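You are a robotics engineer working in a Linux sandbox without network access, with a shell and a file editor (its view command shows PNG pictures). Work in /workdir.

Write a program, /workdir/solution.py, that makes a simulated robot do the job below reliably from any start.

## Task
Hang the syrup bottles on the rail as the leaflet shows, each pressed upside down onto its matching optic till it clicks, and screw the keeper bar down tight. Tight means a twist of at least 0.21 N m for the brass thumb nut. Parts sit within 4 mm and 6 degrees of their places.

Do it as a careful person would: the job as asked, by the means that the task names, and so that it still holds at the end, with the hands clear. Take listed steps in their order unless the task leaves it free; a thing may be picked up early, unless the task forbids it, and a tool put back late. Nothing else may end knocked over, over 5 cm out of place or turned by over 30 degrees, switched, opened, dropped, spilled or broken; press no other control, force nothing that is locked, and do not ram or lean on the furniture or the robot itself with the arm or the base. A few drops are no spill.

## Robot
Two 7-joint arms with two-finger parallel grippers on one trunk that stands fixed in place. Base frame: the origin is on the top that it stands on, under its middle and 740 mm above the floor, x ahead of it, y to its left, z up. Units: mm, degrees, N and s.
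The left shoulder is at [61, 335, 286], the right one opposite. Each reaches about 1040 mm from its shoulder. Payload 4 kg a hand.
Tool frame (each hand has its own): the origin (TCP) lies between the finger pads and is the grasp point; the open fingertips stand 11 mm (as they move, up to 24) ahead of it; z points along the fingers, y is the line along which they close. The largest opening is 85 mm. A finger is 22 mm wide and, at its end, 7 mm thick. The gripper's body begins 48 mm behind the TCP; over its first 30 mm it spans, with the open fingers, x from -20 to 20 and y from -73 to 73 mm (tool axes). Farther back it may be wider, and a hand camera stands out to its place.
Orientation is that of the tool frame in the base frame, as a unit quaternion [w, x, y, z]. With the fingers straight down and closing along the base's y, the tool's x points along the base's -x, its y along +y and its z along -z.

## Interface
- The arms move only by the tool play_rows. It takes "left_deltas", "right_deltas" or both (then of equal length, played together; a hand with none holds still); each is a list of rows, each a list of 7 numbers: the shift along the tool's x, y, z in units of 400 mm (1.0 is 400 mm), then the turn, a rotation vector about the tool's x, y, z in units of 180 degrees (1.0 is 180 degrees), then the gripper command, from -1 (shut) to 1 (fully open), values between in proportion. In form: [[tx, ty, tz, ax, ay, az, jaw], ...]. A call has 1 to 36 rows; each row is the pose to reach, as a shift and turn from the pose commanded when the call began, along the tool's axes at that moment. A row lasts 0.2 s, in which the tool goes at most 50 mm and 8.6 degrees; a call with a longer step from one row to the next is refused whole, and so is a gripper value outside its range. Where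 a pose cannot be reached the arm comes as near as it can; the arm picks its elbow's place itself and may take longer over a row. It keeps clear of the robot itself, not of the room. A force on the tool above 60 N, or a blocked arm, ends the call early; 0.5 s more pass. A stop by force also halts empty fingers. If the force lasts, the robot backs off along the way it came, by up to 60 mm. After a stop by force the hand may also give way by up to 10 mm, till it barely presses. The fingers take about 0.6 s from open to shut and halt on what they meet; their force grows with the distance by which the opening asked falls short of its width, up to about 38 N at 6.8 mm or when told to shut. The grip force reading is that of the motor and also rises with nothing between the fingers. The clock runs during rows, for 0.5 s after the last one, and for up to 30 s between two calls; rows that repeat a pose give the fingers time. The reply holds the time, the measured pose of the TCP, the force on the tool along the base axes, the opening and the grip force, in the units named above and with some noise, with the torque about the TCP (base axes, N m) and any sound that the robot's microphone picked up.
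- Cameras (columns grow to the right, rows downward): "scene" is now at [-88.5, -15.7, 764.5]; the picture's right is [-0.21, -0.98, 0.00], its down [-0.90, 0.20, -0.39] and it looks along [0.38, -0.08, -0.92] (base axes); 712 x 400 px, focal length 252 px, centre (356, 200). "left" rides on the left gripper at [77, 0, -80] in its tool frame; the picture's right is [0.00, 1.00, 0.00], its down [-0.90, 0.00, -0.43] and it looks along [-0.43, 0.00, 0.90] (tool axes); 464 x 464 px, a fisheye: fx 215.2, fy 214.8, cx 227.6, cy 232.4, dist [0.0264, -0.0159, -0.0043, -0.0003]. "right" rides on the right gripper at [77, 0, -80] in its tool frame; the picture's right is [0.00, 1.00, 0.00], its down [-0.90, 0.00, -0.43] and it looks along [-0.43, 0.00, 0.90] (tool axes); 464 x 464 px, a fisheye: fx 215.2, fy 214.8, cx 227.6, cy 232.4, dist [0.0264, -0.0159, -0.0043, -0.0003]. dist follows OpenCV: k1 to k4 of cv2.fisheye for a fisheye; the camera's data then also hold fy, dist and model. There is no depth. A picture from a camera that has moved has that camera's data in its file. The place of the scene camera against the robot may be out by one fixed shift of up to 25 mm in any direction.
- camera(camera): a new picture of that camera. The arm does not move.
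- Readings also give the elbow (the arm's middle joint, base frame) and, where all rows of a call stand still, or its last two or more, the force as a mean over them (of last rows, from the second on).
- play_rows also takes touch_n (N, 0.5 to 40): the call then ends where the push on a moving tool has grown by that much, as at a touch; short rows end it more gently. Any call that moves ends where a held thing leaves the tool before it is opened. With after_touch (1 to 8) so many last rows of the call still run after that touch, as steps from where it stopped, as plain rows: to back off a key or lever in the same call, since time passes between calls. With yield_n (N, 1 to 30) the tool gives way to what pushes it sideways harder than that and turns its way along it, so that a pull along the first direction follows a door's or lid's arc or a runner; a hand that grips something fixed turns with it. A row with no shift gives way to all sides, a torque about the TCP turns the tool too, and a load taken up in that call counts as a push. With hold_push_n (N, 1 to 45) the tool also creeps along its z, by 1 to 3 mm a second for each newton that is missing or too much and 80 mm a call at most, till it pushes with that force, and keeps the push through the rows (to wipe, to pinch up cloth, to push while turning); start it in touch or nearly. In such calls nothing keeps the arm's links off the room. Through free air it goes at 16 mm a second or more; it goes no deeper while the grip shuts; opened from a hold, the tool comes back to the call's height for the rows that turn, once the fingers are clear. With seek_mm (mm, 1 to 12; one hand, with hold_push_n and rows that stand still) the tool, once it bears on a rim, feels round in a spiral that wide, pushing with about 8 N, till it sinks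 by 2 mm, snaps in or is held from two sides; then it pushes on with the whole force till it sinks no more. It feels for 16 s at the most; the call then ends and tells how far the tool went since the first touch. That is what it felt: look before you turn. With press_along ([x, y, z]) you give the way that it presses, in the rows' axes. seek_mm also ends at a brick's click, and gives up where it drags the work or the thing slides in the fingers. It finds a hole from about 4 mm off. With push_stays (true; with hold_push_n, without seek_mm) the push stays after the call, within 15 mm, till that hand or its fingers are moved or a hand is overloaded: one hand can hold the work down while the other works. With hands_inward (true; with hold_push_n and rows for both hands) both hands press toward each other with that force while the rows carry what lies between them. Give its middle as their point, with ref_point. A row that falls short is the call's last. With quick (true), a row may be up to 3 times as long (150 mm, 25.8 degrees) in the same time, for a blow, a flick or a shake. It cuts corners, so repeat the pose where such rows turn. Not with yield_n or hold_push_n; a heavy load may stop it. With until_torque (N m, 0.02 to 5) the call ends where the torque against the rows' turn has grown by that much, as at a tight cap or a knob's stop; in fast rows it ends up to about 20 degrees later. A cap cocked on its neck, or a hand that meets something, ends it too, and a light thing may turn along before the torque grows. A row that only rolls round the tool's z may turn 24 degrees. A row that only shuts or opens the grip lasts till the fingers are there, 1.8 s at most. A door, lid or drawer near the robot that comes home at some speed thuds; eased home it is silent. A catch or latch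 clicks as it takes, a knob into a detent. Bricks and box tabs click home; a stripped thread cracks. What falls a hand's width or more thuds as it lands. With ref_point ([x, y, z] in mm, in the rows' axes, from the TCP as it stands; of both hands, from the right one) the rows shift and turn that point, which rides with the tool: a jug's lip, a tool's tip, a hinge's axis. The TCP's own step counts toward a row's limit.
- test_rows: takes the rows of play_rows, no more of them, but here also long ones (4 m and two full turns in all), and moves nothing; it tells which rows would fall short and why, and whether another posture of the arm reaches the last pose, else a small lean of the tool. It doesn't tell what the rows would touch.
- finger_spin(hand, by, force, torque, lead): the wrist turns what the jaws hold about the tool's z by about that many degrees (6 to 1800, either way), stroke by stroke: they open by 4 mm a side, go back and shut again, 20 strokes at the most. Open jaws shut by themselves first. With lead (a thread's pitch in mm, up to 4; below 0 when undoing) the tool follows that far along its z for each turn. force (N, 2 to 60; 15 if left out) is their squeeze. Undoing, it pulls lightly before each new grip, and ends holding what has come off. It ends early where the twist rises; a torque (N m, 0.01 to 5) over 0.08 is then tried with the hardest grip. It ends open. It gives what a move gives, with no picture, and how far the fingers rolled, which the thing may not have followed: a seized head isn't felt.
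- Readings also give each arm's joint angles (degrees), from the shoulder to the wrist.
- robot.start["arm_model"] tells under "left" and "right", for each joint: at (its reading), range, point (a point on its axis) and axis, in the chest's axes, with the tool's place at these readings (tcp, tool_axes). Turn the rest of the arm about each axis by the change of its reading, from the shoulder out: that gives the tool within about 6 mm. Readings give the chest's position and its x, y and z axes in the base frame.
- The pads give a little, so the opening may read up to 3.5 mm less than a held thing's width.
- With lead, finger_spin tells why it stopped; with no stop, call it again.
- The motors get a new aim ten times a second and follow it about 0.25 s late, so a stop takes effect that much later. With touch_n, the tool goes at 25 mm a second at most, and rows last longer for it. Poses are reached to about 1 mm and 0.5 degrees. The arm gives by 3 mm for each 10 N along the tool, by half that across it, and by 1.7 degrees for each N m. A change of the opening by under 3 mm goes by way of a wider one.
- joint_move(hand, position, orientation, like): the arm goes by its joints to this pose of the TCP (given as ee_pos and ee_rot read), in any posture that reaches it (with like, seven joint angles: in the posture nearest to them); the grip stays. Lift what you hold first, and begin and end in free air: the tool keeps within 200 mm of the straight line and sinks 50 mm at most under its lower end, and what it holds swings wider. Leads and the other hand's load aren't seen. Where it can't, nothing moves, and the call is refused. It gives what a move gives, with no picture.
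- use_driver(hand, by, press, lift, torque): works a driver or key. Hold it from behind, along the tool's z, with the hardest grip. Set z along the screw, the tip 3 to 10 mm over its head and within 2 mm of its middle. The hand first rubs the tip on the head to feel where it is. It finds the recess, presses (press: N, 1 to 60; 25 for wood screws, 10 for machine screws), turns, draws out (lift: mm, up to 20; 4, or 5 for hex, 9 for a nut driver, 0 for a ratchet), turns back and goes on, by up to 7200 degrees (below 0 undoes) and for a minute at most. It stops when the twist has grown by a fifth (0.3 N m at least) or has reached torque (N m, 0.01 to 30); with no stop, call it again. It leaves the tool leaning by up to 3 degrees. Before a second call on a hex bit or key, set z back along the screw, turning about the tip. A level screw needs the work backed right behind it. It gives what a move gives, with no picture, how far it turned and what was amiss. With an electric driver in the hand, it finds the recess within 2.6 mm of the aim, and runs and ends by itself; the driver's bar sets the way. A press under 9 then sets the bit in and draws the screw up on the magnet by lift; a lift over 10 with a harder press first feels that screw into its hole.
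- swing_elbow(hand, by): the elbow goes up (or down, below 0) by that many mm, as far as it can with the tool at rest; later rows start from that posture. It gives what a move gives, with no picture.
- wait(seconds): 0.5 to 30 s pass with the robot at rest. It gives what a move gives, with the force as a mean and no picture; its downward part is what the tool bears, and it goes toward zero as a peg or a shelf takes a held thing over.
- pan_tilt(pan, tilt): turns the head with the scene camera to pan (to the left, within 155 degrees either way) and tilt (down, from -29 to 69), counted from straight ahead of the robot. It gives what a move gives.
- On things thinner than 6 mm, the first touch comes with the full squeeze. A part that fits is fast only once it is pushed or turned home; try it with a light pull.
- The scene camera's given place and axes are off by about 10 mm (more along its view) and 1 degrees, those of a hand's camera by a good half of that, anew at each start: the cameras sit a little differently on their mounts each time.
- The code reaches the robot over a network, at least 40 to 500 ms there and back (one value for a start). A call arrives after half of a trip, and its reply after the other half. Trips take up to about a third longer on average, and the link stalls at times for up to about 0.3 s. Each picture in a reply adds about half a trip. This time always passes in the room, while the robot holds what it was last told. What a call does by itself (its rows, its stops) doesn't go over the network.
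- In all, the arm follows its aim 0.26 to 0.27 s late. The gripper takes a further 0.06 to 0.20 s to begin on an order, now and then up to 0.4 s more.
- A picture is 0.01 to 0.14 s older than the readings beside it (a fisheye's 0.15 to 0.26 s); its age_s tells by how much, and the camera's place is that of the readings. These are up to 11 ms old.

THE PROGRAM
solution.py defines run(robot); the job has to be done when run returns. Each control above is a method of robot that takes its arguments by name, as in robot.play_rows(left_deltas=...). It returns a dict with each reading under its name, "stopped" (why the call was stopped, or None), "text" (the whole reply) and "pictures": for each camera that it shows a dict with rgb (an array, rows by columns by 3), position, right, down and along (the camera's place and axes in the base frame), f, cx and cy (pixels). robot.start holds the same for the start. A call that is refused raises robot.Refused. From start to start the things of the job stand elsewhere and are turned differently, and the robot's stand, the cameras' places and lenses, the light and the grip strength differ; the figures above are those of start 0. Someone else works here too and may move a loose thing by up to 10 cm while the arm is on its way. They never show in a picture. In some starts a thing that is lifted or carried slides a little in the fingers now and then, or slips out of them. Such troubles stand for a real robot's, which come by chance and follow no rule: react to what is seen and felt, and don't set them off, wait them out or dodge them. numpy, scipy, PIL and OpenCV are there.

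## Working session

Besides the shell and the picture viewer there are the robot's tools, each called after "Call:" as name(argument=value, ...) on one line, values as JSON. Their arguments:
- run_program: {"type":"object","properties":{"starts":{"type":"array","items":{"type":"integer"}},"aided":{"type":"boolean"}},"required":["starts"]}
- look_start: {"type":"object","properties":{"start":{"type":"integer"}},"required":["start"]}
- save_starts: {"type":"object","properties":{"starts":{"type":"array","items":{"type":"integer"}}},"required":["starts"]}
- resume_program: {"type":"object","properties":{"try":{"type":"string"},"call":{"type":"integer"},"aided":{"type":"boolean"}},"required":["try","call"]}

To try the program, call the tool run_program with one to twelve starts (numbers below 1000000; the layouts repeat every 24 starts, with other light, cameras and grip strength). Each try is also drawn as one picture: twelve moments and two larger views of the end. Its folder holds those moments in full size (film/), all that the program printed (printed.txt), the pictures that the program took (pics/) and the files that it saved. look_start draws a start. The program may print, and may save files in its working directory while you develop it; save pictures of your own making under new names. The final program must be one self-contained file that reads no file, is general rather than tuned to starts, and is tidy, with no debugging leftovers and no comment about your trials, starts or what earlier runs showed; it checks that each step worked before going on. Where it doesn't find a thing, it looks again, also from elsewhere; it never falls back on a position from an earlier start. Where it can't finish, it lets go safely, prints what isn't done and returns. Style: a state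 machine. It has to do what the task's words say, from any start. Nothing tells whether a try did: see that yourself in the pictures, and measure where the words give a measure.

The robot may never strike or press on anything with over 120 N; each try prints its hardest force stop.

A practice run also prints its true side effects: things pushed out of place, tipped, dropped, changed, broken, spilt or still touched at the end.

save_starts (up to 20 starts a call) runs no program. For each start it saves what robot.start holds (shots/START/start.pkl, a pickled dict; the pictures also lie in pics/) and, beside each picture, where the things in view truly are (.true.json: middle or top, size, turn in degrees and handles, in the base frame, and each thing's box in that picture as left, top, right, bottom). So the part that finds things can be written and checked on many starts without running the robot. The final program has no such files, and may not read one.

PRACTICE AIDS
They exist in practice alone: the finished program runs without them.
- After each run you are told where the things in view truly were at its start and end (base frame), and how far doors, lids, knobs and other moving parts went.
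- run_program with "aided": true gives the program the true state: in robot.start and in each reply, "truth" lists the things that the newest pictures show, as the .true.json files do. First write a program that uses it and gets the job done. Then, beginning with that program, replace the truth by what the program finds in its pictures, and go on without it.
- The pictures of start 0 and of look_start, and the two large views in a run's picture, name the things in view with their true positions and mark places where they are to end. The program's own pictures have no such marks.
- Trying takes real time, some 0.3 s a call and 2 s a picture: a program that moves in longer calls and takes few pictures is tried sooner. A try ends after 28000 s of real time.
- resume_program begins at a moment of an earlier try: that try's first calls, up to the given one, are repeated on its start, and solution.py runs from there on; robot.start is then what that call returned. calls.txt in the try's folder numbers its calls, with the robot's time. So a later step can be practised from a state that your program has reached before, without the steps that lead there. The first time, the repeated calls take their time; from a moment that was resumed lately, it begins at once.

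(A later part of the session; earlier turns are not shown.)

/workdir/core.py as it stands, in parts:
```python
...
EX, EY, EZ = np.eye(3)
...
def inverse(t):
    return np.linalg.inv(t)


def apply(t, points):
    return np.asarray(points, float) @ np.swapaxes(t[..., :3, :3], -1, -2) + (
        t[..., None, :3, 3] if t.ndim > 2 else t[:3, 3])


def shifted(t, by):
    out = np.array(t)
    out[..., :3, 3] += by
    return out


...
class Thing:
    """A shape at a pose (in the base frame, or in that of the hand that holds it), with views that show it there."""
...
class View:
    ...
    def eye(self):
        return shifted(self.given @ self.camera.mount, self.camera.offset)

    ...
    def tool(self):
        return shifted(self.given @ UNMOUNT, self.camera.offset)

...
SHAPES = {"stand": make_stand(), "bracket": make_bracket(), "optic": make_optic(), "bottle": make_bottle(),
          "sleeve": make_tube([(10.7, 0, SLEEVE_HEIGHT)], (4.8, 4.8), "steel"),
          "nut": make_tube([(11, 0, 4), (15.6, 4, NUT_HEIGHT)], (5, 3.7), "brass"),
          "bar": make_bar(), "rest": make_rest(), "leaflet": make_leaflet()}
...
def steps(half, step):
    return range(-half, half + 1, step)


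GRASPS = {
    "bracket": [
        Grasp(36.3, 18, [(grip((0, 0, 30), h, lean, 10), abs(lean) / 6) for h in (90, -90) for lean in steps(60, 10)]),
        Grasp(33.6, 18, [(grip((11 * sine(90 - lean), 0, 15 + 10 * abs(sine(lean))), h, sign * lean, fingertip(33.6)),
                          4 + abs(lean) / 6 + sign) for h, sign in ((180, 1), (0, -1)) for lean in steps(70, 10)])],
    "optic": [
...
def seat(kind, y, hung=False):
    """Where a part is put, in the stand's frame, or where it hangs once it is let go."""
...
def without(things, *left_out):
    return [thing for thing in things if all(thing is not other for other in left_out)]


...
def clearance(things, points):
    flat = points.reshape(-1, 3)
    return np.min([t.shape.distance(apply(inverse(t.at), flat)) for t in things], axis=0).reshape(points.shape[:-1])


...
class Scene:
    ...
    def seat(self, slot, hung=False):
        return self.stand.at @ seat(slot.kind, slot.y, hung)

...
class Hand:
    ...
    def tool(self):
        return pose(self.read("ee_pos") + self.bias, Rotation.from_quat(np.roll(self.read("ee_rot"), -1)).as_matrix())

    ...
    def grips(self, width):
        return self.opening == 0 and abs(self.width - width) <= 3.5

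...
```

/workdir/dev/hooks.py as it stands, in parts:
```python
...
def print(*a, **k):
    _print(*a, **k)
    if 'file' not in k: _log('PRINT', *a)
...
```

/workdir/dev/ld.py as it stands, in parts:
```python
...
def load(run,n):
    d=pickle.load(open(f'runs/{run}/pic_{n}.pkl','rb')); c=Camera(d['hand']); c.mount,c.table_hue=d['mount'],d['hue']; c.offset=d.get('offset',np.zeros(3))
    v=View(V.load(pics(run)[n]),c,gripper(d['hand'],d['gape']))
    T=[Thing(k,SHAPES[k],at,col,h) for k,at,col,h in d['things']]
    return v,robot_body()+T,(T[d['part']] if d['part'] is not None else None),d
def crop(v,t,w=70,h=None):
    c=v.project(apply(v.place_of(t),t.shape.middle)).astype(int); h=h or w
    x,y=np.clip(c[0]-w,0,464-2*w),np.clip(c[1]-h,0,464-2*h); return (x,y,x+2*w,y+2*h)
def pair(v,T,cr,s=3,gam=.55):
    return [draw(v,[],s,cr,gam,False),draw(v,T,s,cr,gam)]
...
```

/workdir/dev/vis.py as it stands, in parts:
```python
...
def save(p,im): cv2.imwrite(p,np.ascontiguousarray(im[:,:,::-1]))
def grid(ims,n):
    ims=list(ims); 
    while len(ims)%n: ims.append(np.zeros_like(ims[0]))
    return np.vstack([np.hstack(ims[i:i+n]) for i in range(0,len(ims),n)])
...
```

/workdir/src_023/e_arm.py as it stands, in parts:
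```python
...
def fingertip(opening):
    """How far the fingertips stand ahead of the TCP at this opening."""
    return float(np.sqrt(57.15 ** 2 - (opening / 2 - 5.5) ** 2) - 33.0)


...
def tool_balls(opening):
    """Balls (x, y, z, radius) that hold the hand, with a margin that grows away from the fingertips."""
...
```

```bash
cd /workdir && export OMP_NUM_THREADS=1 OPENBLAS_NUM_THREADS=1; cat src/f_plan.py; sed -n 1,200p src/e_arm.py | grep -n "def \|^[A-Z]" ; cat > /tmp/o1.py <<'E'
from dev.ld import *
import sys
ims=[]
for a in sys.argv[1:]:
    run,n=a.split(':'); v,T,p,d=load(run,int(n)); O=without(T,p)
    g=inverse(p.at); print(a,'grip z in part',g[:3,2],'y',g[:3,1],'at',g[:3,3], 'tool',v.tool[:3,3])
    cr=crop(v,p,100); ims+=pair(v,[t for t in T if t.kind in('bracket','optic')],cr,3,.6)
V.save('v/a.png',V.grid(ims,2))
E
PYTHONPATH=. python /tmp/o1.py 023_start72:159 023_start81:224; grep -h "approach.* optic" runs/023_start{72,81}/log.txt
```

```text
def robot_body():
    """The robot's own fixed parts: the mast between the arms, and the arms' columns."""
    foot = make_solid(((-135, 64), (-33, 33), (0, 128)), ((-215, -45), (-90, 90), (690, 840)),
                      lathes=[([(53, 0), (53, 58)], (-8, 0))])
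    pole = make_solid(((-38, 38), (-23, 23), (0, 660)))
    column = make_solid(lathes=[([(48, 0), (48, 205)], (0, 0))])
    return [Thing("robot", foot, np.eye(4)), Thing("robot", pole, pose((0, 0, 100), turn(EY, -14.5))),
            Thing("robot", column, upright(61, 335)), Thing("robot", column, upright(61, -335))]


class Space:
    """The free space for one arm, with its fingers and its load as they are or will be."""

    def __init__(self, arm, obstacles, other_balls, wall, opening, load=None):
        self.arm, self.obstacles, self.other, self.wall = arm, obstacles, other_balls, wall
        self.hand_balls = tool_balls(opening)
        if load is not None:
            kind, in_hand = load
            balls = np.array(LOAD_BALLS[kind], float)
            self.hand_balls = np.vstack([self.hand_balls, np.column_stack([apply(in_hand, balls[:, :3]), balls[:, 3]])])

    def _gaps(self, centres, radii, cap):
        flat, r = centres.reshape(-1, 3), np.tile(radii, len(centres))
        gap = np.minimum(flat[:, 2], flat[:, 0] - self.wall) - r
        for thing in self.obstacles:
            hull = apply(thing.at, thing.shape.corners)
            reach = (r + cap)[:, None]
            near = np.flatnonzero(((flat > hull.min(0) - reach) & (flat < hull.max(0) + reach)).all(1))
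            if len(near):
                gap[near] = np.minimum(gap[near], thing.shape.distance(apply(inverse(thing.at), flat[near])) - r[near])
        squares = (flat ** 2).sum(1)[:, None] - 2 * flat @ self.other[:, :3].T + (self.other[:, :3] ** 2).sum(1)
        gap = np.minimum(gap, (np.sqrt(np.maximum(squares, 0)) - self.other[:, 3]).min(1) - r)
        return np.minimum(gap.reshape(centres.shape[:2]).min(1), cap)

    def _column_gaps(self, centres, radii):
        offset = centres - self.arm.shoulder
        offset[..., 2] = np.maximum(offset[..., 2], 0)
        return (norm(offset) - radii - 48).min(1)

    def hand_gap(self, tools, cap=40.0):
        """The least gap of the hand and its load, for each tool pose."""
        centres, radii = apply(tools, self.hand_balls[:, :3]), self.hand_balls[:, 3]
        return np.minimum(self._gaps(centres, radii, cap), self._column_gaps(centres, radii))

    def gap(self, q, cap=40.0):
        """The least gap of the whole arm, for each posture."""
        tools, links = self.arm.links(q)
        radii = self.arm.LINK_RADII
        gap = np.minimum(self.hand_gap(tools, cap), self._gaps(links[:, 2:], radii[2:], cap))
        gap = np.minimum(gap, self._column_gaps(links[:, 10:], radii[10:] - 8))
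        own = apply(inverse(tools), links[:, :8])
        apart = norm(own[:, :, None] - self.hand_balls[:, :3]) - self.hand_balls[:, 3] - (radii[:8, None] - 8)
        return np.minimum(gap, apart.min((1, 2)))

    def route(self, start, goal, rng, stand=None):
        """Joint waypoints from start to goal, or None. Given the stand, the tool keeps over its table."""
        def margins(q):
            return np.column_stack([self.gap(q), inset(stand, self.arm.forward(q)[0][:, :3, 3]) if stand else 0 * q[:, 0]])

        ends, wanted = np.array([start, goal]), np.array([22.0, 90.0 if stand else -1.0])
        at_ends = margins(ends) - [2, 8]

        def passable(a, b):
            share = np.linspace(0, 1, int(np.abs(b - a) @ [10, 12, 8, 8, 4, 5, 2] / 45) + 2)[:, None]
            for q in (a + (b - a) * share[2::4], a + (b - a) * share):
                away = np.maximum(np.abs(q[:, None] - ends).max(2) - 8, 0)[..., None]
                if len(q) and (margins(q) < np.minimum((at_ends + away * [0.6, 1.0]).min(1), wanted)).any():
                    return False
            return True

        return [start, goal] if passable(start, goal) else connect(start, goal, self.arm.limits, passable, rng)


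def connect(start, goal, limits, passable, rng, tries=500):
    """A way between two postures, from two random trees that grow toward each other; None if they do not meet."""
    low = np.maximum(np.minimum(start, goal) - 45, limits[:, 0] + 6)
    high = np.minimum(np.maximum(start, goal) + 45, limits[:, 1] - 6)
    trees = [[[start]], [[goal]]]

    def grow(tree, toward, stride):
        branch = tree[norm((np.array([branch[-1] for branch in tree]) - toward) * [1, 1, 1, 1, 0.5, 0.6, 0.3]).argmin()]
        step = toward - branch[-1]
        new = branch[-1] + step * min(1, stride / (np.abs(step).max() + 1e-9))
        if not passable(branch[-1], new):
            return False
        tree.append([*branch, new])
        return True

    for attempt in range(tries):
        one, other = trees[attempt % 2], trees[1 - attempt % 2]
        if grow(one, rng.uniform(low, high), rng.uniform(15, 60)) and grow(other, one[-1][-1], 360):
            return shortened(shortened(trees[0][-1] + trees[1][-1][-2::-1], passable)[::-1], passable)[::-1]
    return None


def shortened(path, passable):
    """A way with its corners cut."""
    path = [p for a, b in zip(path, path[1:]) for p in (a, (a + b) / 2)] + path[-1:]
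    kept = [0]
    while kept[-1] < len(path) - 1:
        i = kept[-1]
        kept.append(next(j for j in range(len(path) - 1, i, -1) if j == i + 1 or passable(path[i], path[j])))
    return [path[i] for i in kept]


def rate_strokes(space, stations):
    """Rate straight strokes of the tool through the stations, each an array with one pose for each candidate.

    The work is done at the first station, and the stroke is entered at the second. Returns three arrays,
    over the postures that can do it: the candidate, the merit, and the posture at the entry.
    """
    arm, alive = space.arm, np.arange(len(stations[0]))
    for tools in stations:
        alive = alive[space.hand_gap(tools[alive], cap=1.0) > 0] if len(alive) else alive
    first, index = arm.postures(stations[0][alive]) if len(alive) else (np.zeros((0, 7)), alive)
    index, merit, entry = alive[index], np.full(len(first), 100.0), first
    for number, tools in enumerate(stations):
        if not len(index):
            return index, merit, entry
        q, reached = arm.follow(tools[index], first, rounds=6)
        ease = np.min([arm.room(q) - 3, np.abs(q[:, 5]) - 10, q[:, 3] - 16], axis=0)
        keep = np.flatnonzero(reached & (ease > 0) & (np.abs(q - first).max(1) < 50))
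        gap = space.gap(q[keep], cap=12.0) if len(keep) else np.zeros(0)
        keep, gap = keep[gap > 0], gap[gap > 0]
        entry = q if number == 1 else entry
        first, entry, index = first[keep], entry[keep], index[keep]
        merit = np.min([merit[keep], 2 * np.minimum(ease[keep], 15), 18 + gap], axis=0)
    if len(index):
        elbow = arm.forward(first)[1][:, 3, 2]
        merit = merit - np.maximum(0, 560 - elbow) / 15 - np.maximum(0, np.abs(first[:, 2]) - 100) / 10
    return index, merit, entry
1:FULL_OPENING = 85.0
4:def fingertip(opening):
9:def gripper(hand, opening):
21:def pads(hand):
34:def tool_balls(opening):
53:    def __init__(self, hand, start):
63:    def forward(self, q):
74:    def links(self, q):
85:    def balls(self, q, opening):
91:    def follow(self, goal, q, rounds=8):
105:    def room(self, q):
109:    def postures(self, goals, swings=np.arange(-100, 101, 20)):
119:        def aim(v):
approach #135 t=276 cpu=52 wall=07:44 red optic right red optic z [-6.1 -3.5 -7.1]
approach #223 t=472 cpu=83 wall=12:22 red optic left red optic z [-4.8 -1.3 -8.7]
approach #252 t=539 cpu=98 wall=14:03 green optic left green optic z [-4.8  1.3 -8.7]
approach #278 t=590 cpu=106 wall=15:17 yellow optic left yellow optic z [ -0.   0. -10.]
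approach #157 t=331 cpu=67 wall=09:41 red optic right None z [  0.   0. -10.]
approach #180 t=398 cpu=78 wall=10:53 red optic right red optic z [-7.1 -0.  -7.1]
approach #207 t=453 cpu=87 wall=12:02 green optic right green optic z [-4.3  2.5 -8.7]
approach #298 t=684 cpu=116 wall=18:03 green optic left green optic z [-2.5  0.7 -9.7]
approach #326 t=740 cpu=123 wall=18:59 yellow optic right None z [ 3.5  3.5 -8.7]
approach #348 t=789 cpu=129 wall=19:45 yellow optic right yellow optic z [-7.1 -0.  -7.1]Traceback (most recent call last):
  File "/tmp/o1.py", line 1, in <module>
    from dev.ld import *
  File "/workdir/dev/ld.py", line 1, in <module>
    from dev.dv import *
  File "/workdir/dev/dv.py", line 1, in <module>
    from core import *
  File "/workdir/core.py", line 6, in <module>
    import cv2
ModuleNotFoundError: No module named 'cv2'
```

View /workdir/v/a.png

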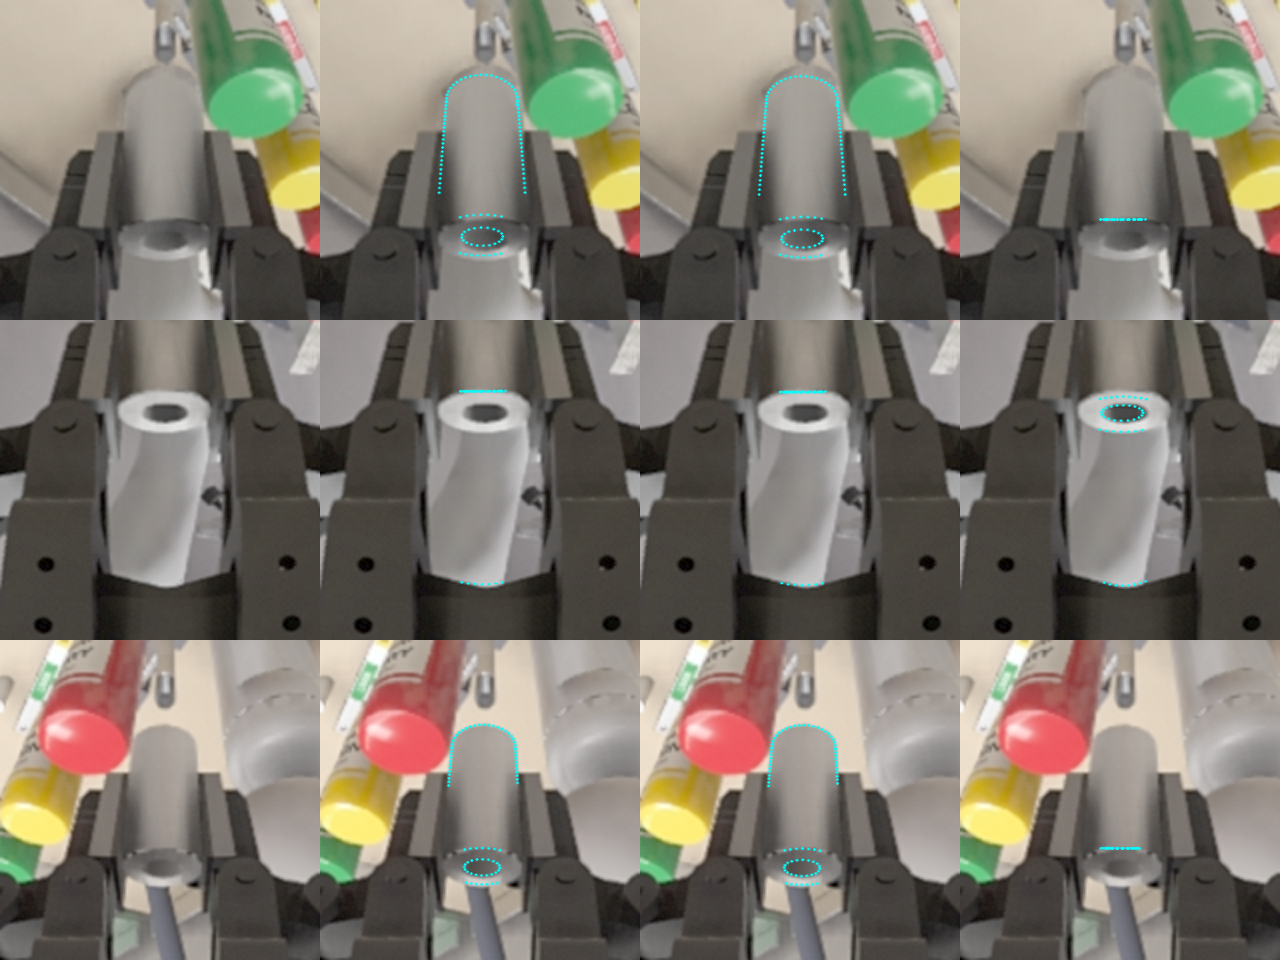

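```bash
cd /workdir && export OMP_NUM_THREADS=1 OPENBLAS_NUM_THREADS=1; sed -n 1,50p src/e_arm.py; cat > dev/o1.py <<'E'
from dev.ld import *
# exact finger clearance to the bracket/stand while the optic sinks
G=GRASPS['optic'][0]
br=Thing('bracket',SHAPES['bracket'],seat('bracket',0)); st=Thing('stand',SHAPES['stand'],np.eye(4))
def fingers(w):
    tip=fingertip(w); P=[]
    for s in (1,-1):
        for x in np.linspace(-11,11,6):
            for y in (0,3.5,7):
                for z in np.linspace(tip-38,tip,14): P.append((x,s*(w/2+y),z))
    return np.array(P)
k=0
for h in (180,0):
  for turned in steps(45,15):
    row=[]
    for lean in steps(60,15):
        g=G.grips[k]; k+=1
        T=np.array([shifted(seat('optic',0)@g,dz*EZ) for dz in (0,5,10,15,20,25,30)])
        c=clearance([br,st],apply(T,fingers(41.4))).min()
        c2=clearance([br,st],apply(T[:1],fingers(59.4))).min()
        B=tool_balls(59.4); b=(clearance([br,st],apply(T,B[:,:3]))-B[:,3]).min()
        row.append('%5.1f/%4.1f/%4.1f'%(c,c2,b))
    print(h,'%3d'%turned,*row)
E
python -m dev.o1
```

```text
FULL_OPENING = 85.0


def fingertip(opening):
    """How far the fingertips stand ahead of the TCP at this opening."""
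    return float(np.sqrt(57.15 ** 2 - (opening / 2 - 5.5) ** 2) - 33.0)


def gripper(hand, opening):
    """The gripper, as far as it stands in its camera's way."""
    h, t, s = opening / 2, fingertip(opening), Shape()
    for side in (1, -1):
        s.box((-11, 11), (side * h, side * (h + 6.9)), (t - 38, t - 2.5), edges="")
        s.box((-10, 10), (side * (h + 6.9), side * (h + 16)), (t - 50, t - 9), edges="")
        s.box((-19, 19), (side * (h - 6), side * (h + 30)), (t - 80, t - 39), edges="")
        s.box((-20, 20), (side * 8, side * (h + 30)), (-90, t - 59), edges="")
    s.box((-38, 38), (-45, 45), (-160, -68), edges="")
    return Thing("gripper", s, np.eye(4), hand=hand)


def pads(hand):
    """The edges of the open finger pads that the hand's camera sees."""
    s, tip, root = Shape(1.5), 7.5, -26.9
    for inner, rubber, outer in np.outer((1, -1), (42.9, 44.4, 49.5)):
        for x, y in ((-11, inner), (11, rubber), (11, outer)):
            s.line((x, y, tip - 4), (x, y, root + 4))
        for z in (tip, root):
            s.line((11, rubber, z), (11, outer, z))
        s.line((-8, inner, root + 0.2), (8, inner, root))
    s.corners = s.points
    return Thing("pads", s, np.eye(4), hand=hand)


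def tool_balls(opening):
    """Balls (x, y, z, radius) that hold the hand, with a margin that grows away from the fingertips."""
    h, t = opening / 2, fingertip(opening)
    finger = [(x, h + 3.5, t - 4.5, 5) for x in (-7, 0, 7)]
    finger += [(x, h + 7.5, t - z, 9.5) for x in (-3.5, 3.5) for z in (16, 31)]
    finger += [(x, h + 15, t - 53, 16) for x in (-4, 4)]
    finger += [(0, h / 2 + 41, -60, 19), (0, 60, -82, 18), (0, 46, -102, 20), (0, h / 2 + 9, -62, 20)]
    body = [(0, 0, -98, 42), (0, 0, -130, 45), (0, 0, -165, 50), (0, 0, -205, 50), (0, 0, -250, 50),
            (78, 0, -90, 21), (87, 0, -112, 22), (52, 0, -112, 17), (-40, 0, -92, 27), (-40, 0, -122, 27),
            (52, 22, -180, 34), (52, -22, -180, 34)]
    return np.array(finger + [(x, -y, z, r) for x, y, z, r in finger] + body, float)


class Arm:
    """One arm's joints: where they put the tool and the links, and which readings reach a pose."""

    UPPER, FORE, HAND = 420.8, 314.4, 309.5
180 -45  -9.4/-9.2/-11.8  -6.7/-7.6/-9.4  -4.6/-5.9/-5.7  -3.5/-4.5/-2.8  -2.3/-3.6/-3.3  -5.1/-5.8/-4.8  -7.3/-7.4/-5.9  -8.5/-8.2/-6.5  -8.6/-7.0/-6.5
180 -30  -7.4/-4.3/-9.6  -4.7/-2.3/-1.4  -1.8/ 0.3/ 0.7   0.3/ 2.0/ 3.5   2.4/ 3.5/ 3.8  -0.3/ 1.8/ 2.4  -2.7/ 0.7/ 1.6  -4.2/ 0.2/ 1.2  -4.6/ 0.2/ 1.2
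180 -15  -2.9/ 5.0/-2.5  -2.1/ 5.4/ 5.4   1.9/ 7.1/ 7.5   6.0/ 9.1/10.3   9.0/11.3/11.6   5.1/ 9.0/10.0   2.3/ 7.8/ 8.9   0.6/ 7.4/ 8.4   0.1/ 7.4/ 8.4
180   0   4.2/12.9/ 1.2   4.7/12.9/11.5   7.1/14.2/15.2  11.5/16.8/17.9  14.6/19.1/19.4  10.8/16.9/17.9   8.0/15.6/16.8   6.5/15.0/16.3   6.2/15.0/16.3
180  15  -2.9/ 5.0/-2.5  -2.1/ 5.4/ 5.4   1.9/ 7.1/ 7.5   6.0/ 9.1/10.3   9.0/11.3/11.6   5.1/ 9.0/10.0   2.3/ 7.8/ 8.9   0.6/ 7.4/ 8.4   0.1/ 7.4/ 8.4
180  30  -7.4/-4.3/-9.6  -4.7/-2.3/-1.4  -1.8/ 0.3/ 0.7   0.3/ 2.0/ 3.5   2.4/ 3.5/ 3.8  -0.3/ 1.8/ 2.4  -2.7/ 0.7/ 1.6  -4.2/ 0.2/ 1.2  -4.6/ 0.2/ 1.2
180  45  -9.4/-9.2/-11.8  -6.7/-7.6/-9.4  -4.6/-5.9/-5.7  -3.5/-4.5/-2.8  -2.3/-3.6/-3.3  -5.1/-5.8/-4.8  -7.3/-7.4/-5.9  -8.5/-8.2/-6.5  -8.6/-7.0/-6.5
0 -45  -8.6/-7.0/-6.5  -8.5/-8.2/-6.5  -7.3/-7.4/-5.9  -5.1/-5.8/-4.8  -2.3/-3.6/-3.3  -3.5/-4.5/-2.8  -4.6/-5.9/-5.7  -6.7/-7.6/-9.4  -9.4/-9.2/-11.8
0 -30  -4.6/ 0.2/ 1.2  -4.2/ 0.2/ 1.2  -2.7/ 0.7/ 1.6  -0.3/ 1.8/ 2.4   2.4/ 3.5/ 3.8   0.3/ 2.0/ 3.5  -1.8/ 0.3/ 0.7  -4.7/-2.3/-1.4  -7.4/-4.3/-9.6
0 -15   0.1/ 7.4/ 8.4   0.6/ 7.4/ 8.4   2.3/ 7.8/ 8.9   5.1/ 9.0/10.0   9.0/11.3/11.6   6.0/ 9.1/10.3   1.9/ 7.1/ 7.5  -2.1/ 5.4/ 5.4  -2.9/ 5.0/-2.5
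0   0   6.2/15.0/16.3   6.5/15.0/16.3   8.0/15.6/16.8  10.8/16.9/17.9  14.6/19.1/19.4  11.5/16.8/17.9   7.1/14.2/15.2   4.7/12.9/11.5   4.2/12.9/ 1.2
0  15   0.1/ 7.4/ 8.4   0.6/ 7.4/ 8.4   2.3/ 7.8/ 8.9   5.1/ 9.0/10.0   9.0/11.3/11.6   6.0/ 9.1/10.3   1.9/ 7.1/ 7.5  -2.1/ 5.4/ 5.4  -2.9/ 5.0/-2.5
0  30  -4.6/ 0.2/ 1.2  -4.2/ 0.2/ 1.2  -2.7/ 0.7/ 1.6  -0.3/ 1.8/ 2.4   2.4/ 3.5/ 3.8   0.3/ 2.0/ 3.5  -1.8/ 0.3/ 0.7  -4.7/-2.3/-1.4  -7.4/-4.3/-9.6
0  45  -8.6/-7.0/-6.5  -8.5/-8.2/-6.5  -7.3/-7.4/-5.9  -5.1/-5.8/-4.8  -2.3/-3.6/-3.3  -3.5/-4.5/-2.8  -4.6/-5.9/-5.7  -6.7/-7.6/-9.4  -9.4/-9.2/-11.8
```

```bash
cd /workdir && ./lg 023_start76 880 985 170 | tail -42; ./lg 023_start72 480 640 170 | grep -B6 -A32 "left the tool" | head -70; cat dev/p5.py
```

```text
 #883 pic right
 find nut 0.28 [-87.1 -697.2 9.] z [0. 0. 10.]
 #889 pic right
 find nut 0.28 [-95.5 -720.1 9.] z [0. 0. 10.]
 #893 pic right
 find nut 0.28 [-95.5 -720.1 9.] z [0. 0. 10.]
 #898 pic right
 find nut 0.21 [-75.7 -663.6 9.] z [0. 0. 10.]
 #901 pic right
 find nut 0.27 [236. -69. 9.] z [0. 0. 10.]
 #907 pic right
 find nut 0.47 [180.1 -76. 14.9] z [10. 0.1 -0.1]
 #911 pic right
 find nut 0.46 [180.3 -75. 15.5] z [10. 0.1 -0.1]
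 #914 pic right
 find nut 0.33 [45.3 -47.7 9.] z [0. 0. 10.]
 #924 pic left
 find nut 0.35 [47.3 -46. 9.] z [0. 0. 10.]
 #927 pic left
 find nut 0.20 [-191.6 362.4 9.] z [0. 0. 10.]
 #932 pic left
 find nut 0.27 [-164.1 106.3 9.] z [0. 0. 10.]
 #937 pic left
 find nut 0.27 [-43. 571. 9.] z [0. 0. 10.]
 #942 pic left
 find nut 0.27 [-43. 571. 9.] z [0. 0. 10.]
 #946 pic left
 find nut 0.36 [46.9 -46.4 9.] z [0. 0. 10.]
 #954 pic right
 find nut 0.35 [-35.8 550.7 9.] z [0. 0. 10.]
 #959 pic left
 find nut 0.33 [-35.8 550.5 9.] z [0. 0. 10.]
 #966 pic left
 find nut 0.27 [-51.2 550.5 9.] z [0. 0. 10.]
 #975 pic right
 find nut 0.27 [-51.2 550.5 9.] z [0. 0. 10.]
 #979 pic right
PRINT Trouble: no hand can bring the right nut to its place.
finish #979 t=2619
PRINT Not done: right nut, left nut.
 seated 0.60
approach #560 t=1176 sleeve right left sleeve z [-0. 0. -10.]
 #569 pic right
 follow_part sleeve 0.62 change [0.3 -0. -0. -0. -0. 0.]
 #571 {touch_n: 5} pos [298.1 241.9 41.9] F [0.4 1.2 -0.5] w 43.7 
carry #573 t=1206
 #574 joint_move {} pos [189.6 215.7 235.3] F [-0.4 0.1 -0.5] w 0.0 | stopped : the held thing left the tool |
PRINT Trouble: the right arm was stopped: stopped : the held thing left the tool.
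PRINT The sleeve has left the fingers.
 #576 {touch_n: 8} pos [190.5 212.2 295.8] F [-0.7 -0.1 0.5] w 43.3 
 #580 pic right
 find sleeve 0.73 [270.8 242.5 22.5] z [0. 0. 10.]
 #584 pic right
 find sleeve 0.71 [270.9 242.4 22.5] z [0. 0. 10.]
approach #584 t=1229 sleeve right left sleeve z [-0. 0. -10.]
 #589 pic right
 follow_part sleeve 0.64 change [-0.1 -0. 0. 0. 0. 0.]
 #591 {touch_n: 5} pos [269.7 241.6 41.] F [-0.6 0. 0.1] w 43.2 
carry #593 t=1257
 #597 pic right
 sight: move [0. -0.5 -89.1] seat off [0. 0. 0.] in hand [0.6 0. -0.6 -0. 0.1 0.] home [149.4 64.5 249.9]
 #600 pic right
 sight: move [-0.1 -0.1 -74.9] seat off [0. 0. 0.] in hand [0.6 0. -0.7 -0. 0. 0.] home [149.5 64.7 249.9]
 #608 {touch_n: 4} pos [149.5 64.5 249.8] F [0.8 -0.6 0.7] w 21.1 | 25 : TOUCH |
 #609 {push: 10} pos [149.5 64.5 249.7] F [-0.5 -3.1 10.] w 21.1 
 proud -0.2 off [0. -0.2] tool [-0.2 0.1 0.2]
 #613 pic right
 seated 0.75
approach #613 t=1285 bar left bar z [-0. 0. -10.]
 #621 pic left
 follow_part bar 0.84 change [-0.1 0.3 0.2 -0.4 0. -0.1]
 #623 {touch_n: 5} pos [336.7 -50.7 36.5] F [-0.2 -1. 0.2] w 51.9 
carry #625 t=1310
 #629 pic left
 sight: move [-0.1 -1.7 -42.2] seat off [0. 0. 0.] in hand [0.9 0. 1. -0. 0.2 0.] home [149.9 -46.8 279.1]
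 #632 pic left
 sight: move [-0.5 0.4 -30.8] seat off [0. 0. 0.] in hand [1. 0. 1.1 -0. 0.1 0.] home [149.7 -46.8 278.9]
 #640 {touch_n: 4} pos [149.9 -47.1 300.3] F [0.5 -0.4 -1.6] w 30.1 | 3 : TOUCH |
# offline carries: how the load travels
from dev.p2 import *
from multiprocessing import Pool
def play(s):
    d=pickle.load(open(f'shots/{s}/start.pkl','rb')); S=scene(s); A={h:Arm(h,d) for h in HANDS}; P=Planner(S,A); out=[]; rng=np.random.default_rng(0)
    while S.next_slots and len(out)<30:
        slots=S.next_slots; parts=[p for p in S.loose if p.kind==slots[0].kind]
        for p in parts:
            if is_tipped(p): p.at=levelled(p)
        leg=P.next_leg(slots,parts)
        if leg is None: out.append('FAIL'); break
        p,h=leg.part,leg.hand; arm=A[h]
        i,m,q=P.strokes(h,p,leg.grasp.opening,(p.at@leg.grip)[None],LIFT,True); q0=q[m.argmax()]
        i,m,q=P.strokes(h,p,leg.grasp.opening,(leg.goal@leg.grip)[None],leg.rise,True); q=q[np.argsort(np.abs(q-q0)@[1,1,1,1,.6,.6,.3]/60-m)]
        o=HANDS[h=='left']; sp=Space(arm,S.around(p),A[o].balls(PARKED[o],85),S.wall,leg.grasp.width,(p.kind,inverse(leg.grip))); r=[]
        for st in (None,S.stand):
            t0=time.process_time(); path=None
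            for g in q[:4]:
                path=sp.route(q0,g,rng,st)
                if path: break
            if not path: r.append('none %.0fs'%(time.process_time()-t0)); continue
            Q=np.vstack([np.linspace(a,b,30) for a,b in zip(path,path[1:])]); X=apply(arm.forward(Q)[0],apply(inverse(leg.grip),p.shape.middle)[None])[:,0]
            r.append('n%d in%4.0f z%4.0f len%5.0f %.0fs'%(len(path),inset(S.stand,X).min(),X[:,2].max(),norm(np.diff(X,axis=0)).sum(),time.process_time()-t0))
        out.append(f"{s} {p.kind:8}{h[0]}{'*' if leg.slot else '~'} from {inset(S.stand,p.middle):4.0f} "+' | '.join(r)); p.at=leg.goal
        if leg.slot: leg.slot.part=p
    return '\n'.join(out)
if __name__=='__main__':
    with Pool(2) as p:
        for l in p.imap(play,map(int,sys.argv[1:])): print(l,flush=True)
```

```bash
cd /workdir && ./lg 023_start76 790 875 170 | grep -v "sight\|follow_h" | tail -60; grep -h "left the tool" runs/02[0-3]*/log.txt | grep joint_move | sed -E 's/  */ /g' | cut -c1-90
```

```text
 #793 pic right
 find nut 0.69 [320.7 -498. 9.] z [0. 0. 10.]
approach #793 t=2113 nut right right nut z [-0. 0. -10.]
 #798 pic right
 follow_part nut 0.79 change [-0.1 -0.3 0. 0. 0. -0.]
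 #800 {touch_n: 5} pos [320.7 -497.2 26.] F [0.1 -0.2 0.8] w 51.1 
carry #802 t=2161
 #807 pic right
 #808 {touch_n: 10} pos [150.3 -243.9 312.9] F [0.4 0.6 0.3] w 31.2 | 2 : TOUCH |
PRINT Trouble: the right hand was stopped: 2 : the force on the tool changed by as much as was asked; the commanded pose now lies on the rows line, as far along as the to
retry #808 t=2171
 #810 pic right
carry #810 t=2172
 #813 pic right
 #814 {touch_n: 10} pos [150.3 -244.1 312.9] F [-0.2 -0.1 0.4] w 30.9 | 2 : TOUCH |
PRINT Trouble: the right hand was stopped: 2 : the force on the tool changed by as much as was asked; the commanded pose now lies on the rows line, as far along as the to
retry #814 t=2177
 #816 pic right
carry #816 t=2178
 #819 pic right
 #822 pic right
 #823 {touch_n: 10} pos [149.7 -242.7 312.1] F [-0.4 -1. 0.5] w 30.4 | 2 : TOUCH |
PRINT Trouble: the right hand was stopped: 2 : the force on the tool changed by as much as was asked; the commanded pose now lies on the rows line, as far along as the to
retry #823 t=2185
 #825 pic right
carry #825 t=2186
 #830 pic right
 #832 {touch_n: 3} pos [323.3 -500.9 24.8] F [0.1 1. 0.5] w 30.4 | 11 : TOUCH |
 #836 pic right
 find nut 0.64 [321.8 -500.9 9.] z [0. 0. 10.]
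 #840 pic right
 find nut 0.70 [321.8 -500.7 9.] z [0. 0. 10.]
approach #840 t=2218 nut right right nut z [-0. 0. -10.]
 #845 pic right
 follow_part nut 0.77 change [0.2 0. 0. 0. 0. -0.]
 #847 {touch_n: 5} pos [320.7 -499.5 24.7] F [0.4 0.7 -0.1] w 51.1 
carry #849 t=2264
 #854 pic right
 #855 {touch_n: 10} pos [150.3 -244.4 312.7] F [-0.3 0.3 0.1] w 30.8 | 2 : TOUCH |
PRINT Trouble: the right hand was stopped: 2 : the force on the tool changed by as much as was asked; the commanded pose now lies on the rows line, as far along as the to
retry #855 t=2273
 #857 pic right
carry #857 t=2274
 #860 pic right
 #861 {touch_n: 10} pos [149.9 -245.1 312.5] F [0. -0.5 1.1] w 30.8 | 2 : TOUCH |
PRINT Trouble: the right hand was stopped: 2 : the force on the tool changed by as much as was asked; the commanded pose now lies on the rows line, as far along as the to
retry #861 t=2279
 #863 pic right
carry #863 t=2280
 #866 pic right
 #867 {touch_n: 10} pos [149. -243.1 312.7] F [-1.3 0.3 0.7] w 30.8 | 2 : TOUCH |
PRINT Trouble: the right hand was stopped: 2 : the force on the tool changed by as much as was asked; the commanded pose now lies on the rows line, as far along as the to
retry #867 t=2285
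 #869 pic right
carry #869 t=2286
 #871 joint_move {} pos [238.8 -500.2 179.3] F [-0.1 -0.2 -0.1] w 0.2 | stopped : the held thing left the tool | heard: thud, thud, thud, thud
PRINT Trouble: the right arm was stopped: stopped : the held thing left the tool.
PRINT The nut has left the fingers.
 #873 {touch_n: 8} pos [255.6 -485.4 233.7] F [0.2 0.1 0.1] w 51.6 
 #454 joint_move {} pos [248. -37.9 214.9] F [-1.3 -0.8 -0.1] w 0.1 | stopped (left hand):
 #574 joint_move {} pos [189.6 215.7 235.3] F [-0.4 0.1 -0.5] w 0.0 | stopped (right hand)
 #191 joint_move {} pos [341.1 183.7 138.5] F [0.4 1. 0.4] w 0.0 | stopped (left hand): th
 #270 joint_move {} pos [ 130.9 -158.9 477.7] F [ 0.9 -0.6 0.1] w 0.0 | stopped (left hand
 #871 joint_move {} pos [ 238.8 -500.2 179.3] F [-0.1 -0.2 -0.1] w 0.2 | stopped (right ha
```

View /workdir/runs/023_start76/film.png

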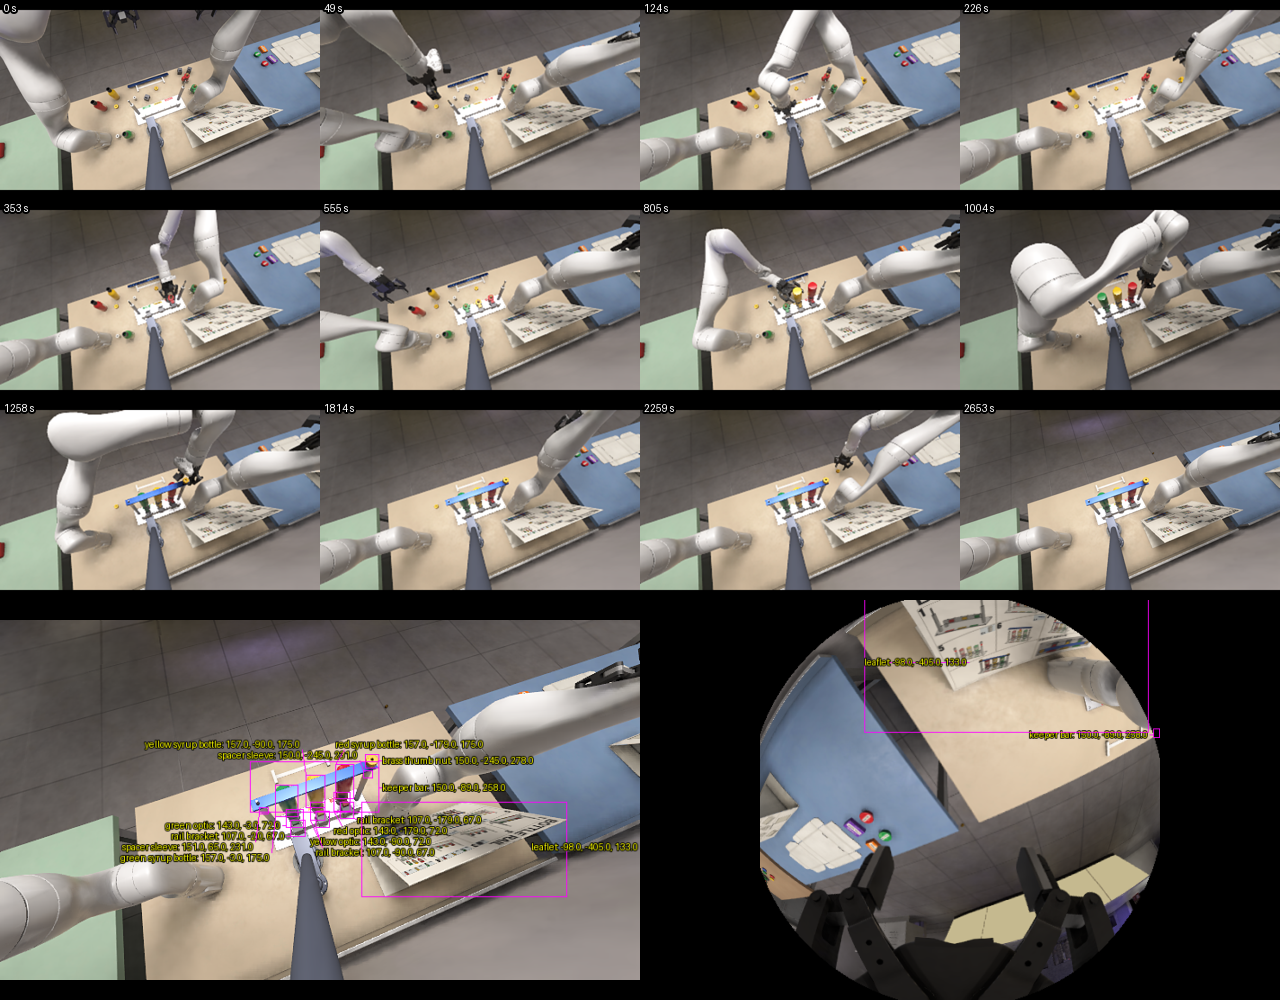

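```bash
cd /workdir && export OMP_NUM_THREADS=1 OPENBLAS_NUM_THREADS=1; sed -n 262,274p runs/023_start75/calls.txt | cut -c1-220; sed -n 52,135p src/e_arm.py; time python -m dev.p5 1 3 2>&1 | tail -40
```

```text
262 687.8 s wait
263 688.0 s camera
264 689.4 s play_rows
265 691.9 s play_rows
266 693.9 s play_rows
267 695.1 s play_rows
268 698.1 s joint_move
269 700.3 s joint_move
270 702.8 s joint_move
271 704.3 s play_rows
272 707.5 s play_rows
273 710.0 s play_rows
274 711.5 s joint_move

    def __init__(self, hand, start):
        model, chest = start["arm_model"][hand], np.array(start["chest position"])
        self.at, self.limits = np.array(model["at"]), np.array(model["range"], float)
        self.points, self.axes = np.array(model["point"]) + chest, unit(model["axis"])
        self.tcp = np.array(model["tcp"]) + chest
        self.tool_axes = Rotation.from_matrix(np.array(model["tool_axes"]).T).as_matrix()
        self.side = 1 if hand == "left" else -1
        self.signs = np.array([-self.side, 1, self.side, 1, self.side, 1, self.side])
        self.shoulder = np.array([*self.points[0, :2], self.points[1, 2]])

    def forward(self, q):
        """Tool poses, and each joint's point and axis, for rows of joint angles."""
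        q = np.atleast_2d(q)
        r, t = np.broadcast_to(np.eye(3), (len(q), 3, 3)), np.zeros((len(q), 3))
        points, axes = np.empty((2, len(q), 7, 3))
        for i in range(7):
            points[:, i], axes[:, i] = r @ self.points[i] + t, r @ self.axes[i]
            r = r @ turn(self.axes[i], q[:, i] - self.at[i])
            t = points[:, i] - r @ self.points[i]
        return pose(r @ self.tcp + t, r @ self.tool_axes), points, axes

    def links(self, q):
        """Tool poses and the centres of the link balls: shoulder, upper arm, elbow, forearm, wrist."""
        tool, p, a = self.forward(q)
        shoulder, elbow, wrist = p[:, 1], p[:, 3], p[:, 5]
        centres = [shoulder + 14 * a[:, 1], shoulder - 14 * a[:, 1]]
        centres += [shoulder + (elbow - shoulder) * s / 6 for s in range(1, 6)]
        centres += [elbow + 14 * a[:, 3], elbow - 14 * a[:, 3]]
        centres += [elbow + (wrist - elbow) * s / 5 for s in range(1, 5)]
        centres += [wrist + 14 * a[:, 5], wrist - 14 * a[:, 5]]
        return tool, np.stack(centres, 1)

    def balls(self, q, opening):
        """Balls (x, y, z, radius) that hold the whole arm in one posture."""
        (tool,), (links,) = self.links(q)
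        own = tool_balls(opening)
        return np.vstack([np.column_stack([links, self.LINK_RADII]), np.column_stack([apply(tool, own[:, :3]), own[:, 3]])])

    def follow(self, goal, q, rounds=8):
        """The postures nearest to q that reach the goal poses, and which of them did."""
        q = np.array(np.atleast_2d(q), float)
        for left in range(rounds, -1, -1):
            tool, points, axes = self.forward(q)
            spin = Rotation.from_matrix(goal[..., :3, :3] @ tool[:, :3, :3].transpose(0, 2, 1)).as_rotvec()
            miss = np.hstack([(goal[..., :3, 3] - tool[:, :3, 3]) / 300, spin])
            worst = np.abs(miss).max(1)
            if not left or worst.max() < 3e-4:
                return q, worst < 2e-3
            j = np.concatenate([np.cross(axes, tool[:, None, :3, 3] - points) / 300, axes], 2)
            step = (j @ np.linalg.solve(j.transpose(0, 2, 1) @ j + 3e-4 * np.eye(6), miss[..., None]))[..., 0]
            q += np.degrees(step * np.minimum(1, 0.4 / (np.abs(step).max(1, keepdims=True) + 1e-9)))

    def room(self, q):
        """Degrees to the nearest joint limit."""
        return np.minimum(q - self.limits[:, 0], self.limits[:, 1] - q).min(-1)

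    def postures(self, goals, swings=np.arange(-100, 101, 20)):
        """Postures for each goal pose over the elbow's swing, with the index of the goal that each one reaches."""
        index = np.repeat(np.arange(len(goals)), len(swings))
        swing = np.radians(np.tile(swings, len(goals)))[:, None]
        wrist = (goals[:, :3, 3] - self.HAND * goals[:, :3, 2] - self.shoulder)[index]
        span, along = norm(wrist)[:, None], unit(wrist)
        cosine = np.clip((self.UPPER ** 2 + span ** 2 - self.FORE ** 2) / (2 * self.UPPER * span), -1, 0.999)
        up = unit(EZ - along * along[:, 2:])
        upper = cosine * along + np.sqrt(1 - cosine ** 2) * (np.cos(swing) * up + np.sin(swing) * np.cross(along, up))

        def aim(v):
            return np.degrees([np.arctan2(v[:, 1], v[:, 0]), np.arccos(np.clip(v[:, 2], -1, 1))])

        a1, a2 = aim(upper)
        frame = turn(EZ, a1) @ turn(EY, a2)
        a3, a4 = aim(np.einsum("nji,nj->ni", frame, unit(wrist - self.UPPER * upper)))
        rest = (frame @ turn(EZ, a3) @ turn(EY, a4)).transpose(0, 2, 1) @ goals[index, :3, :3]
        a = np.column_stack([a1, a2, a3, a4, *aim(rest[:, :, 2]), np.degrees(np.arctan2(-rest[:, 2, 1], rest[:, 2, 0]))])
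        a = np.vstack([a, a * [1, -1, 1, 1, 1, 1, 1] + [180, 0, 180, 0, 0, 0, 0]])
        a = np.vstack([a, a * [1, 1, 1, 1, 1, -1, 1] + [0, 0, 0, 0, 180, 0, 180]])
        q, index = wrap(a * self.signs), np.tile(index, 4)
        keep = (self.room(q) > 0) & (np.tile(span[:, 0], 4) < self.UPPER + self.FORE)
        q, index = q[keep], index[keep]
        if not len(q):
            return q, index
        q, reached = self.follow(goals[index], q, rounds=5)
        return q[reached], index[reached]
1 bracket l~ from  195 n3 in -94 z 174 len  680 0s | n4 in  93 z 108 len  445 0s
1 bracket r* from   94 n3 in -67 z 185 len  851 0s | n4 in  94 z 178 len  835 0s
1 bracket l* from  129 n3 in 129 z 132 len  220 0s | n3 in 129 z 123 len  199 0s
1 bracket r~ from  307 n4 in -88 z 210 len 1507 0s | n5 in 106 z 340 len 1178 1s
1 bracket l* from  153 n3 in  74 z 379 len 1003 0s | n4 in 112 z 157 len  501 0s
1 optic   r* from  183 n3 in  12 z 266 len  790 0s | n4 in 130 z 181 len  449 0s
1 optic   r* from   84 n2 in  75 z 118 len  454 0s | n3 in  82 z 118 len  441 0s
1 optic   r~ from  179 n2 in 139 z  97 len   75 0s | n2 in 139 z  97 len   75 0s
1 optic   r* from  139 n3 in 139 z 118 len  362 0s | n4 in 139 z 118 len  325 0s
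1 bottle  r~ from  234 n2 in 234 z 121 len   40 0s | n2 in 234 z 121 len   40 0s
1 bottle  l* from  250 n4 in 188 z 261 len  629 0s | n4 in 128 z 231 len  707 1s
1 bottle  l~ from  187 n4 in -43 z 288 len 1005 0s | n4 in  73 z 493 len 1293 0s
1 bottle  l* from  214 n3 in 178 z 289 len  541 0s | n3 in 179 z 256 len  455 0s
1 bottle  l~ from  333 n2 in 294 z 121 len   49 0s | n2 in 294 z 121 len   49 0s
1 bottle  l* from  294 n4 in  55 z 219 len  555 0s | n3 in 112 z 347 len  632 0s
1 sleeve  r* from  106 n2 in  66 z 320 len  607 0s | n3 in  96 z 320 len  616 0s
1 sleeve  l* from   39 n3 in  39 z 393 len  769 0s | n3 in  39 z 319 len  426 0s
1 bar     r* from   51 n3 in  41 z 301 len  487 0s | n3 in  51 z 350 len  606 0s
1 nut     r* from  168 n2 in 135 z 306 len  493 0s | n2 in 135 z 306 len  493 0s
1 nut     l* from  272 n4 in 237 z 327 len  405 0s | n4 in 260 z 306 len  437 0s
3 bracket r* from  170 n3 in  97 z 138 len  338 0s | n3 in 170 z 123 len  186 0s
3 bracket r* from  338 n3 in 126 z 301 len  793 0s | n3 in 162 z 351 len  755 0s
3 bracket r~ from  322 n3 in-158 z 247 len 1678 0s | n5 in  95 z 277 len 1155 1s
3 bracket l* from  130 n3 in -14 z 255 len  949 0s | n4 in  96 z 274 len  709 0s
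3 optic   r* from   88 n4 in  32 z 142 len  517 1s | n4 in  88 z 125 len  335 0s
3 optic   r* from  210 n3 in 131 z 119 len  295 0s | n3 in 175 z 129 len  250 0s
3 optic   r* from  216 n3 in 161 z 169 len  404 0s | n3 in 182 z 118 len  284 0s
3 bottle  r~ from  210 n2 in 189 z 121 len   22 0s | n2 in 189 z 121 len   22 0s
3 bottle  l* from  189 n4 in -61 z 219 len 1043 0s | n3 in 139 z 233 len  664 0s
3 bottle  r~ from  157 n3 in 120 z 216 len  412 0s | n3 in 150 z 169 len  334 0s
3 bottle  l* from  189 n4 in -10 z 219 len  769 0s | n3 in 180 z 361 len  642 0s
3 bottle  r~ from  296 n2 in 294 z 121 len   17 0s | n2 in 294 z 121 len   17 0s
3 bottle  l* from  294 n3 in -26 z 244 len  724 0s | n4 in 118 z 321 len  543 0s
3 sleeve  r* from  172 n3 in  82 z 320 len  474 0s | n3 in 128 z 320 len  414 0s
3 sleeve  r* from  148 n3 in 148 z 319 len  411 0s | n3 in 148 z 319 len  412 0s
3 bar     r* from  101 n3 in  98 z 317 len  407 0s | n4 in  95 z 352 len  518 0s
3 nut     r* from   75 n2 in  56 z 306 len  528 0s | n4 in  74 z 388 len  836 0s
3 nut     l* from   66 n3 in -18 z 306 len  545 0s | n4 in  66 z 307 len  409 0s
real	2m26.211s
user	3m27.604s
sys	0m52.405s
```

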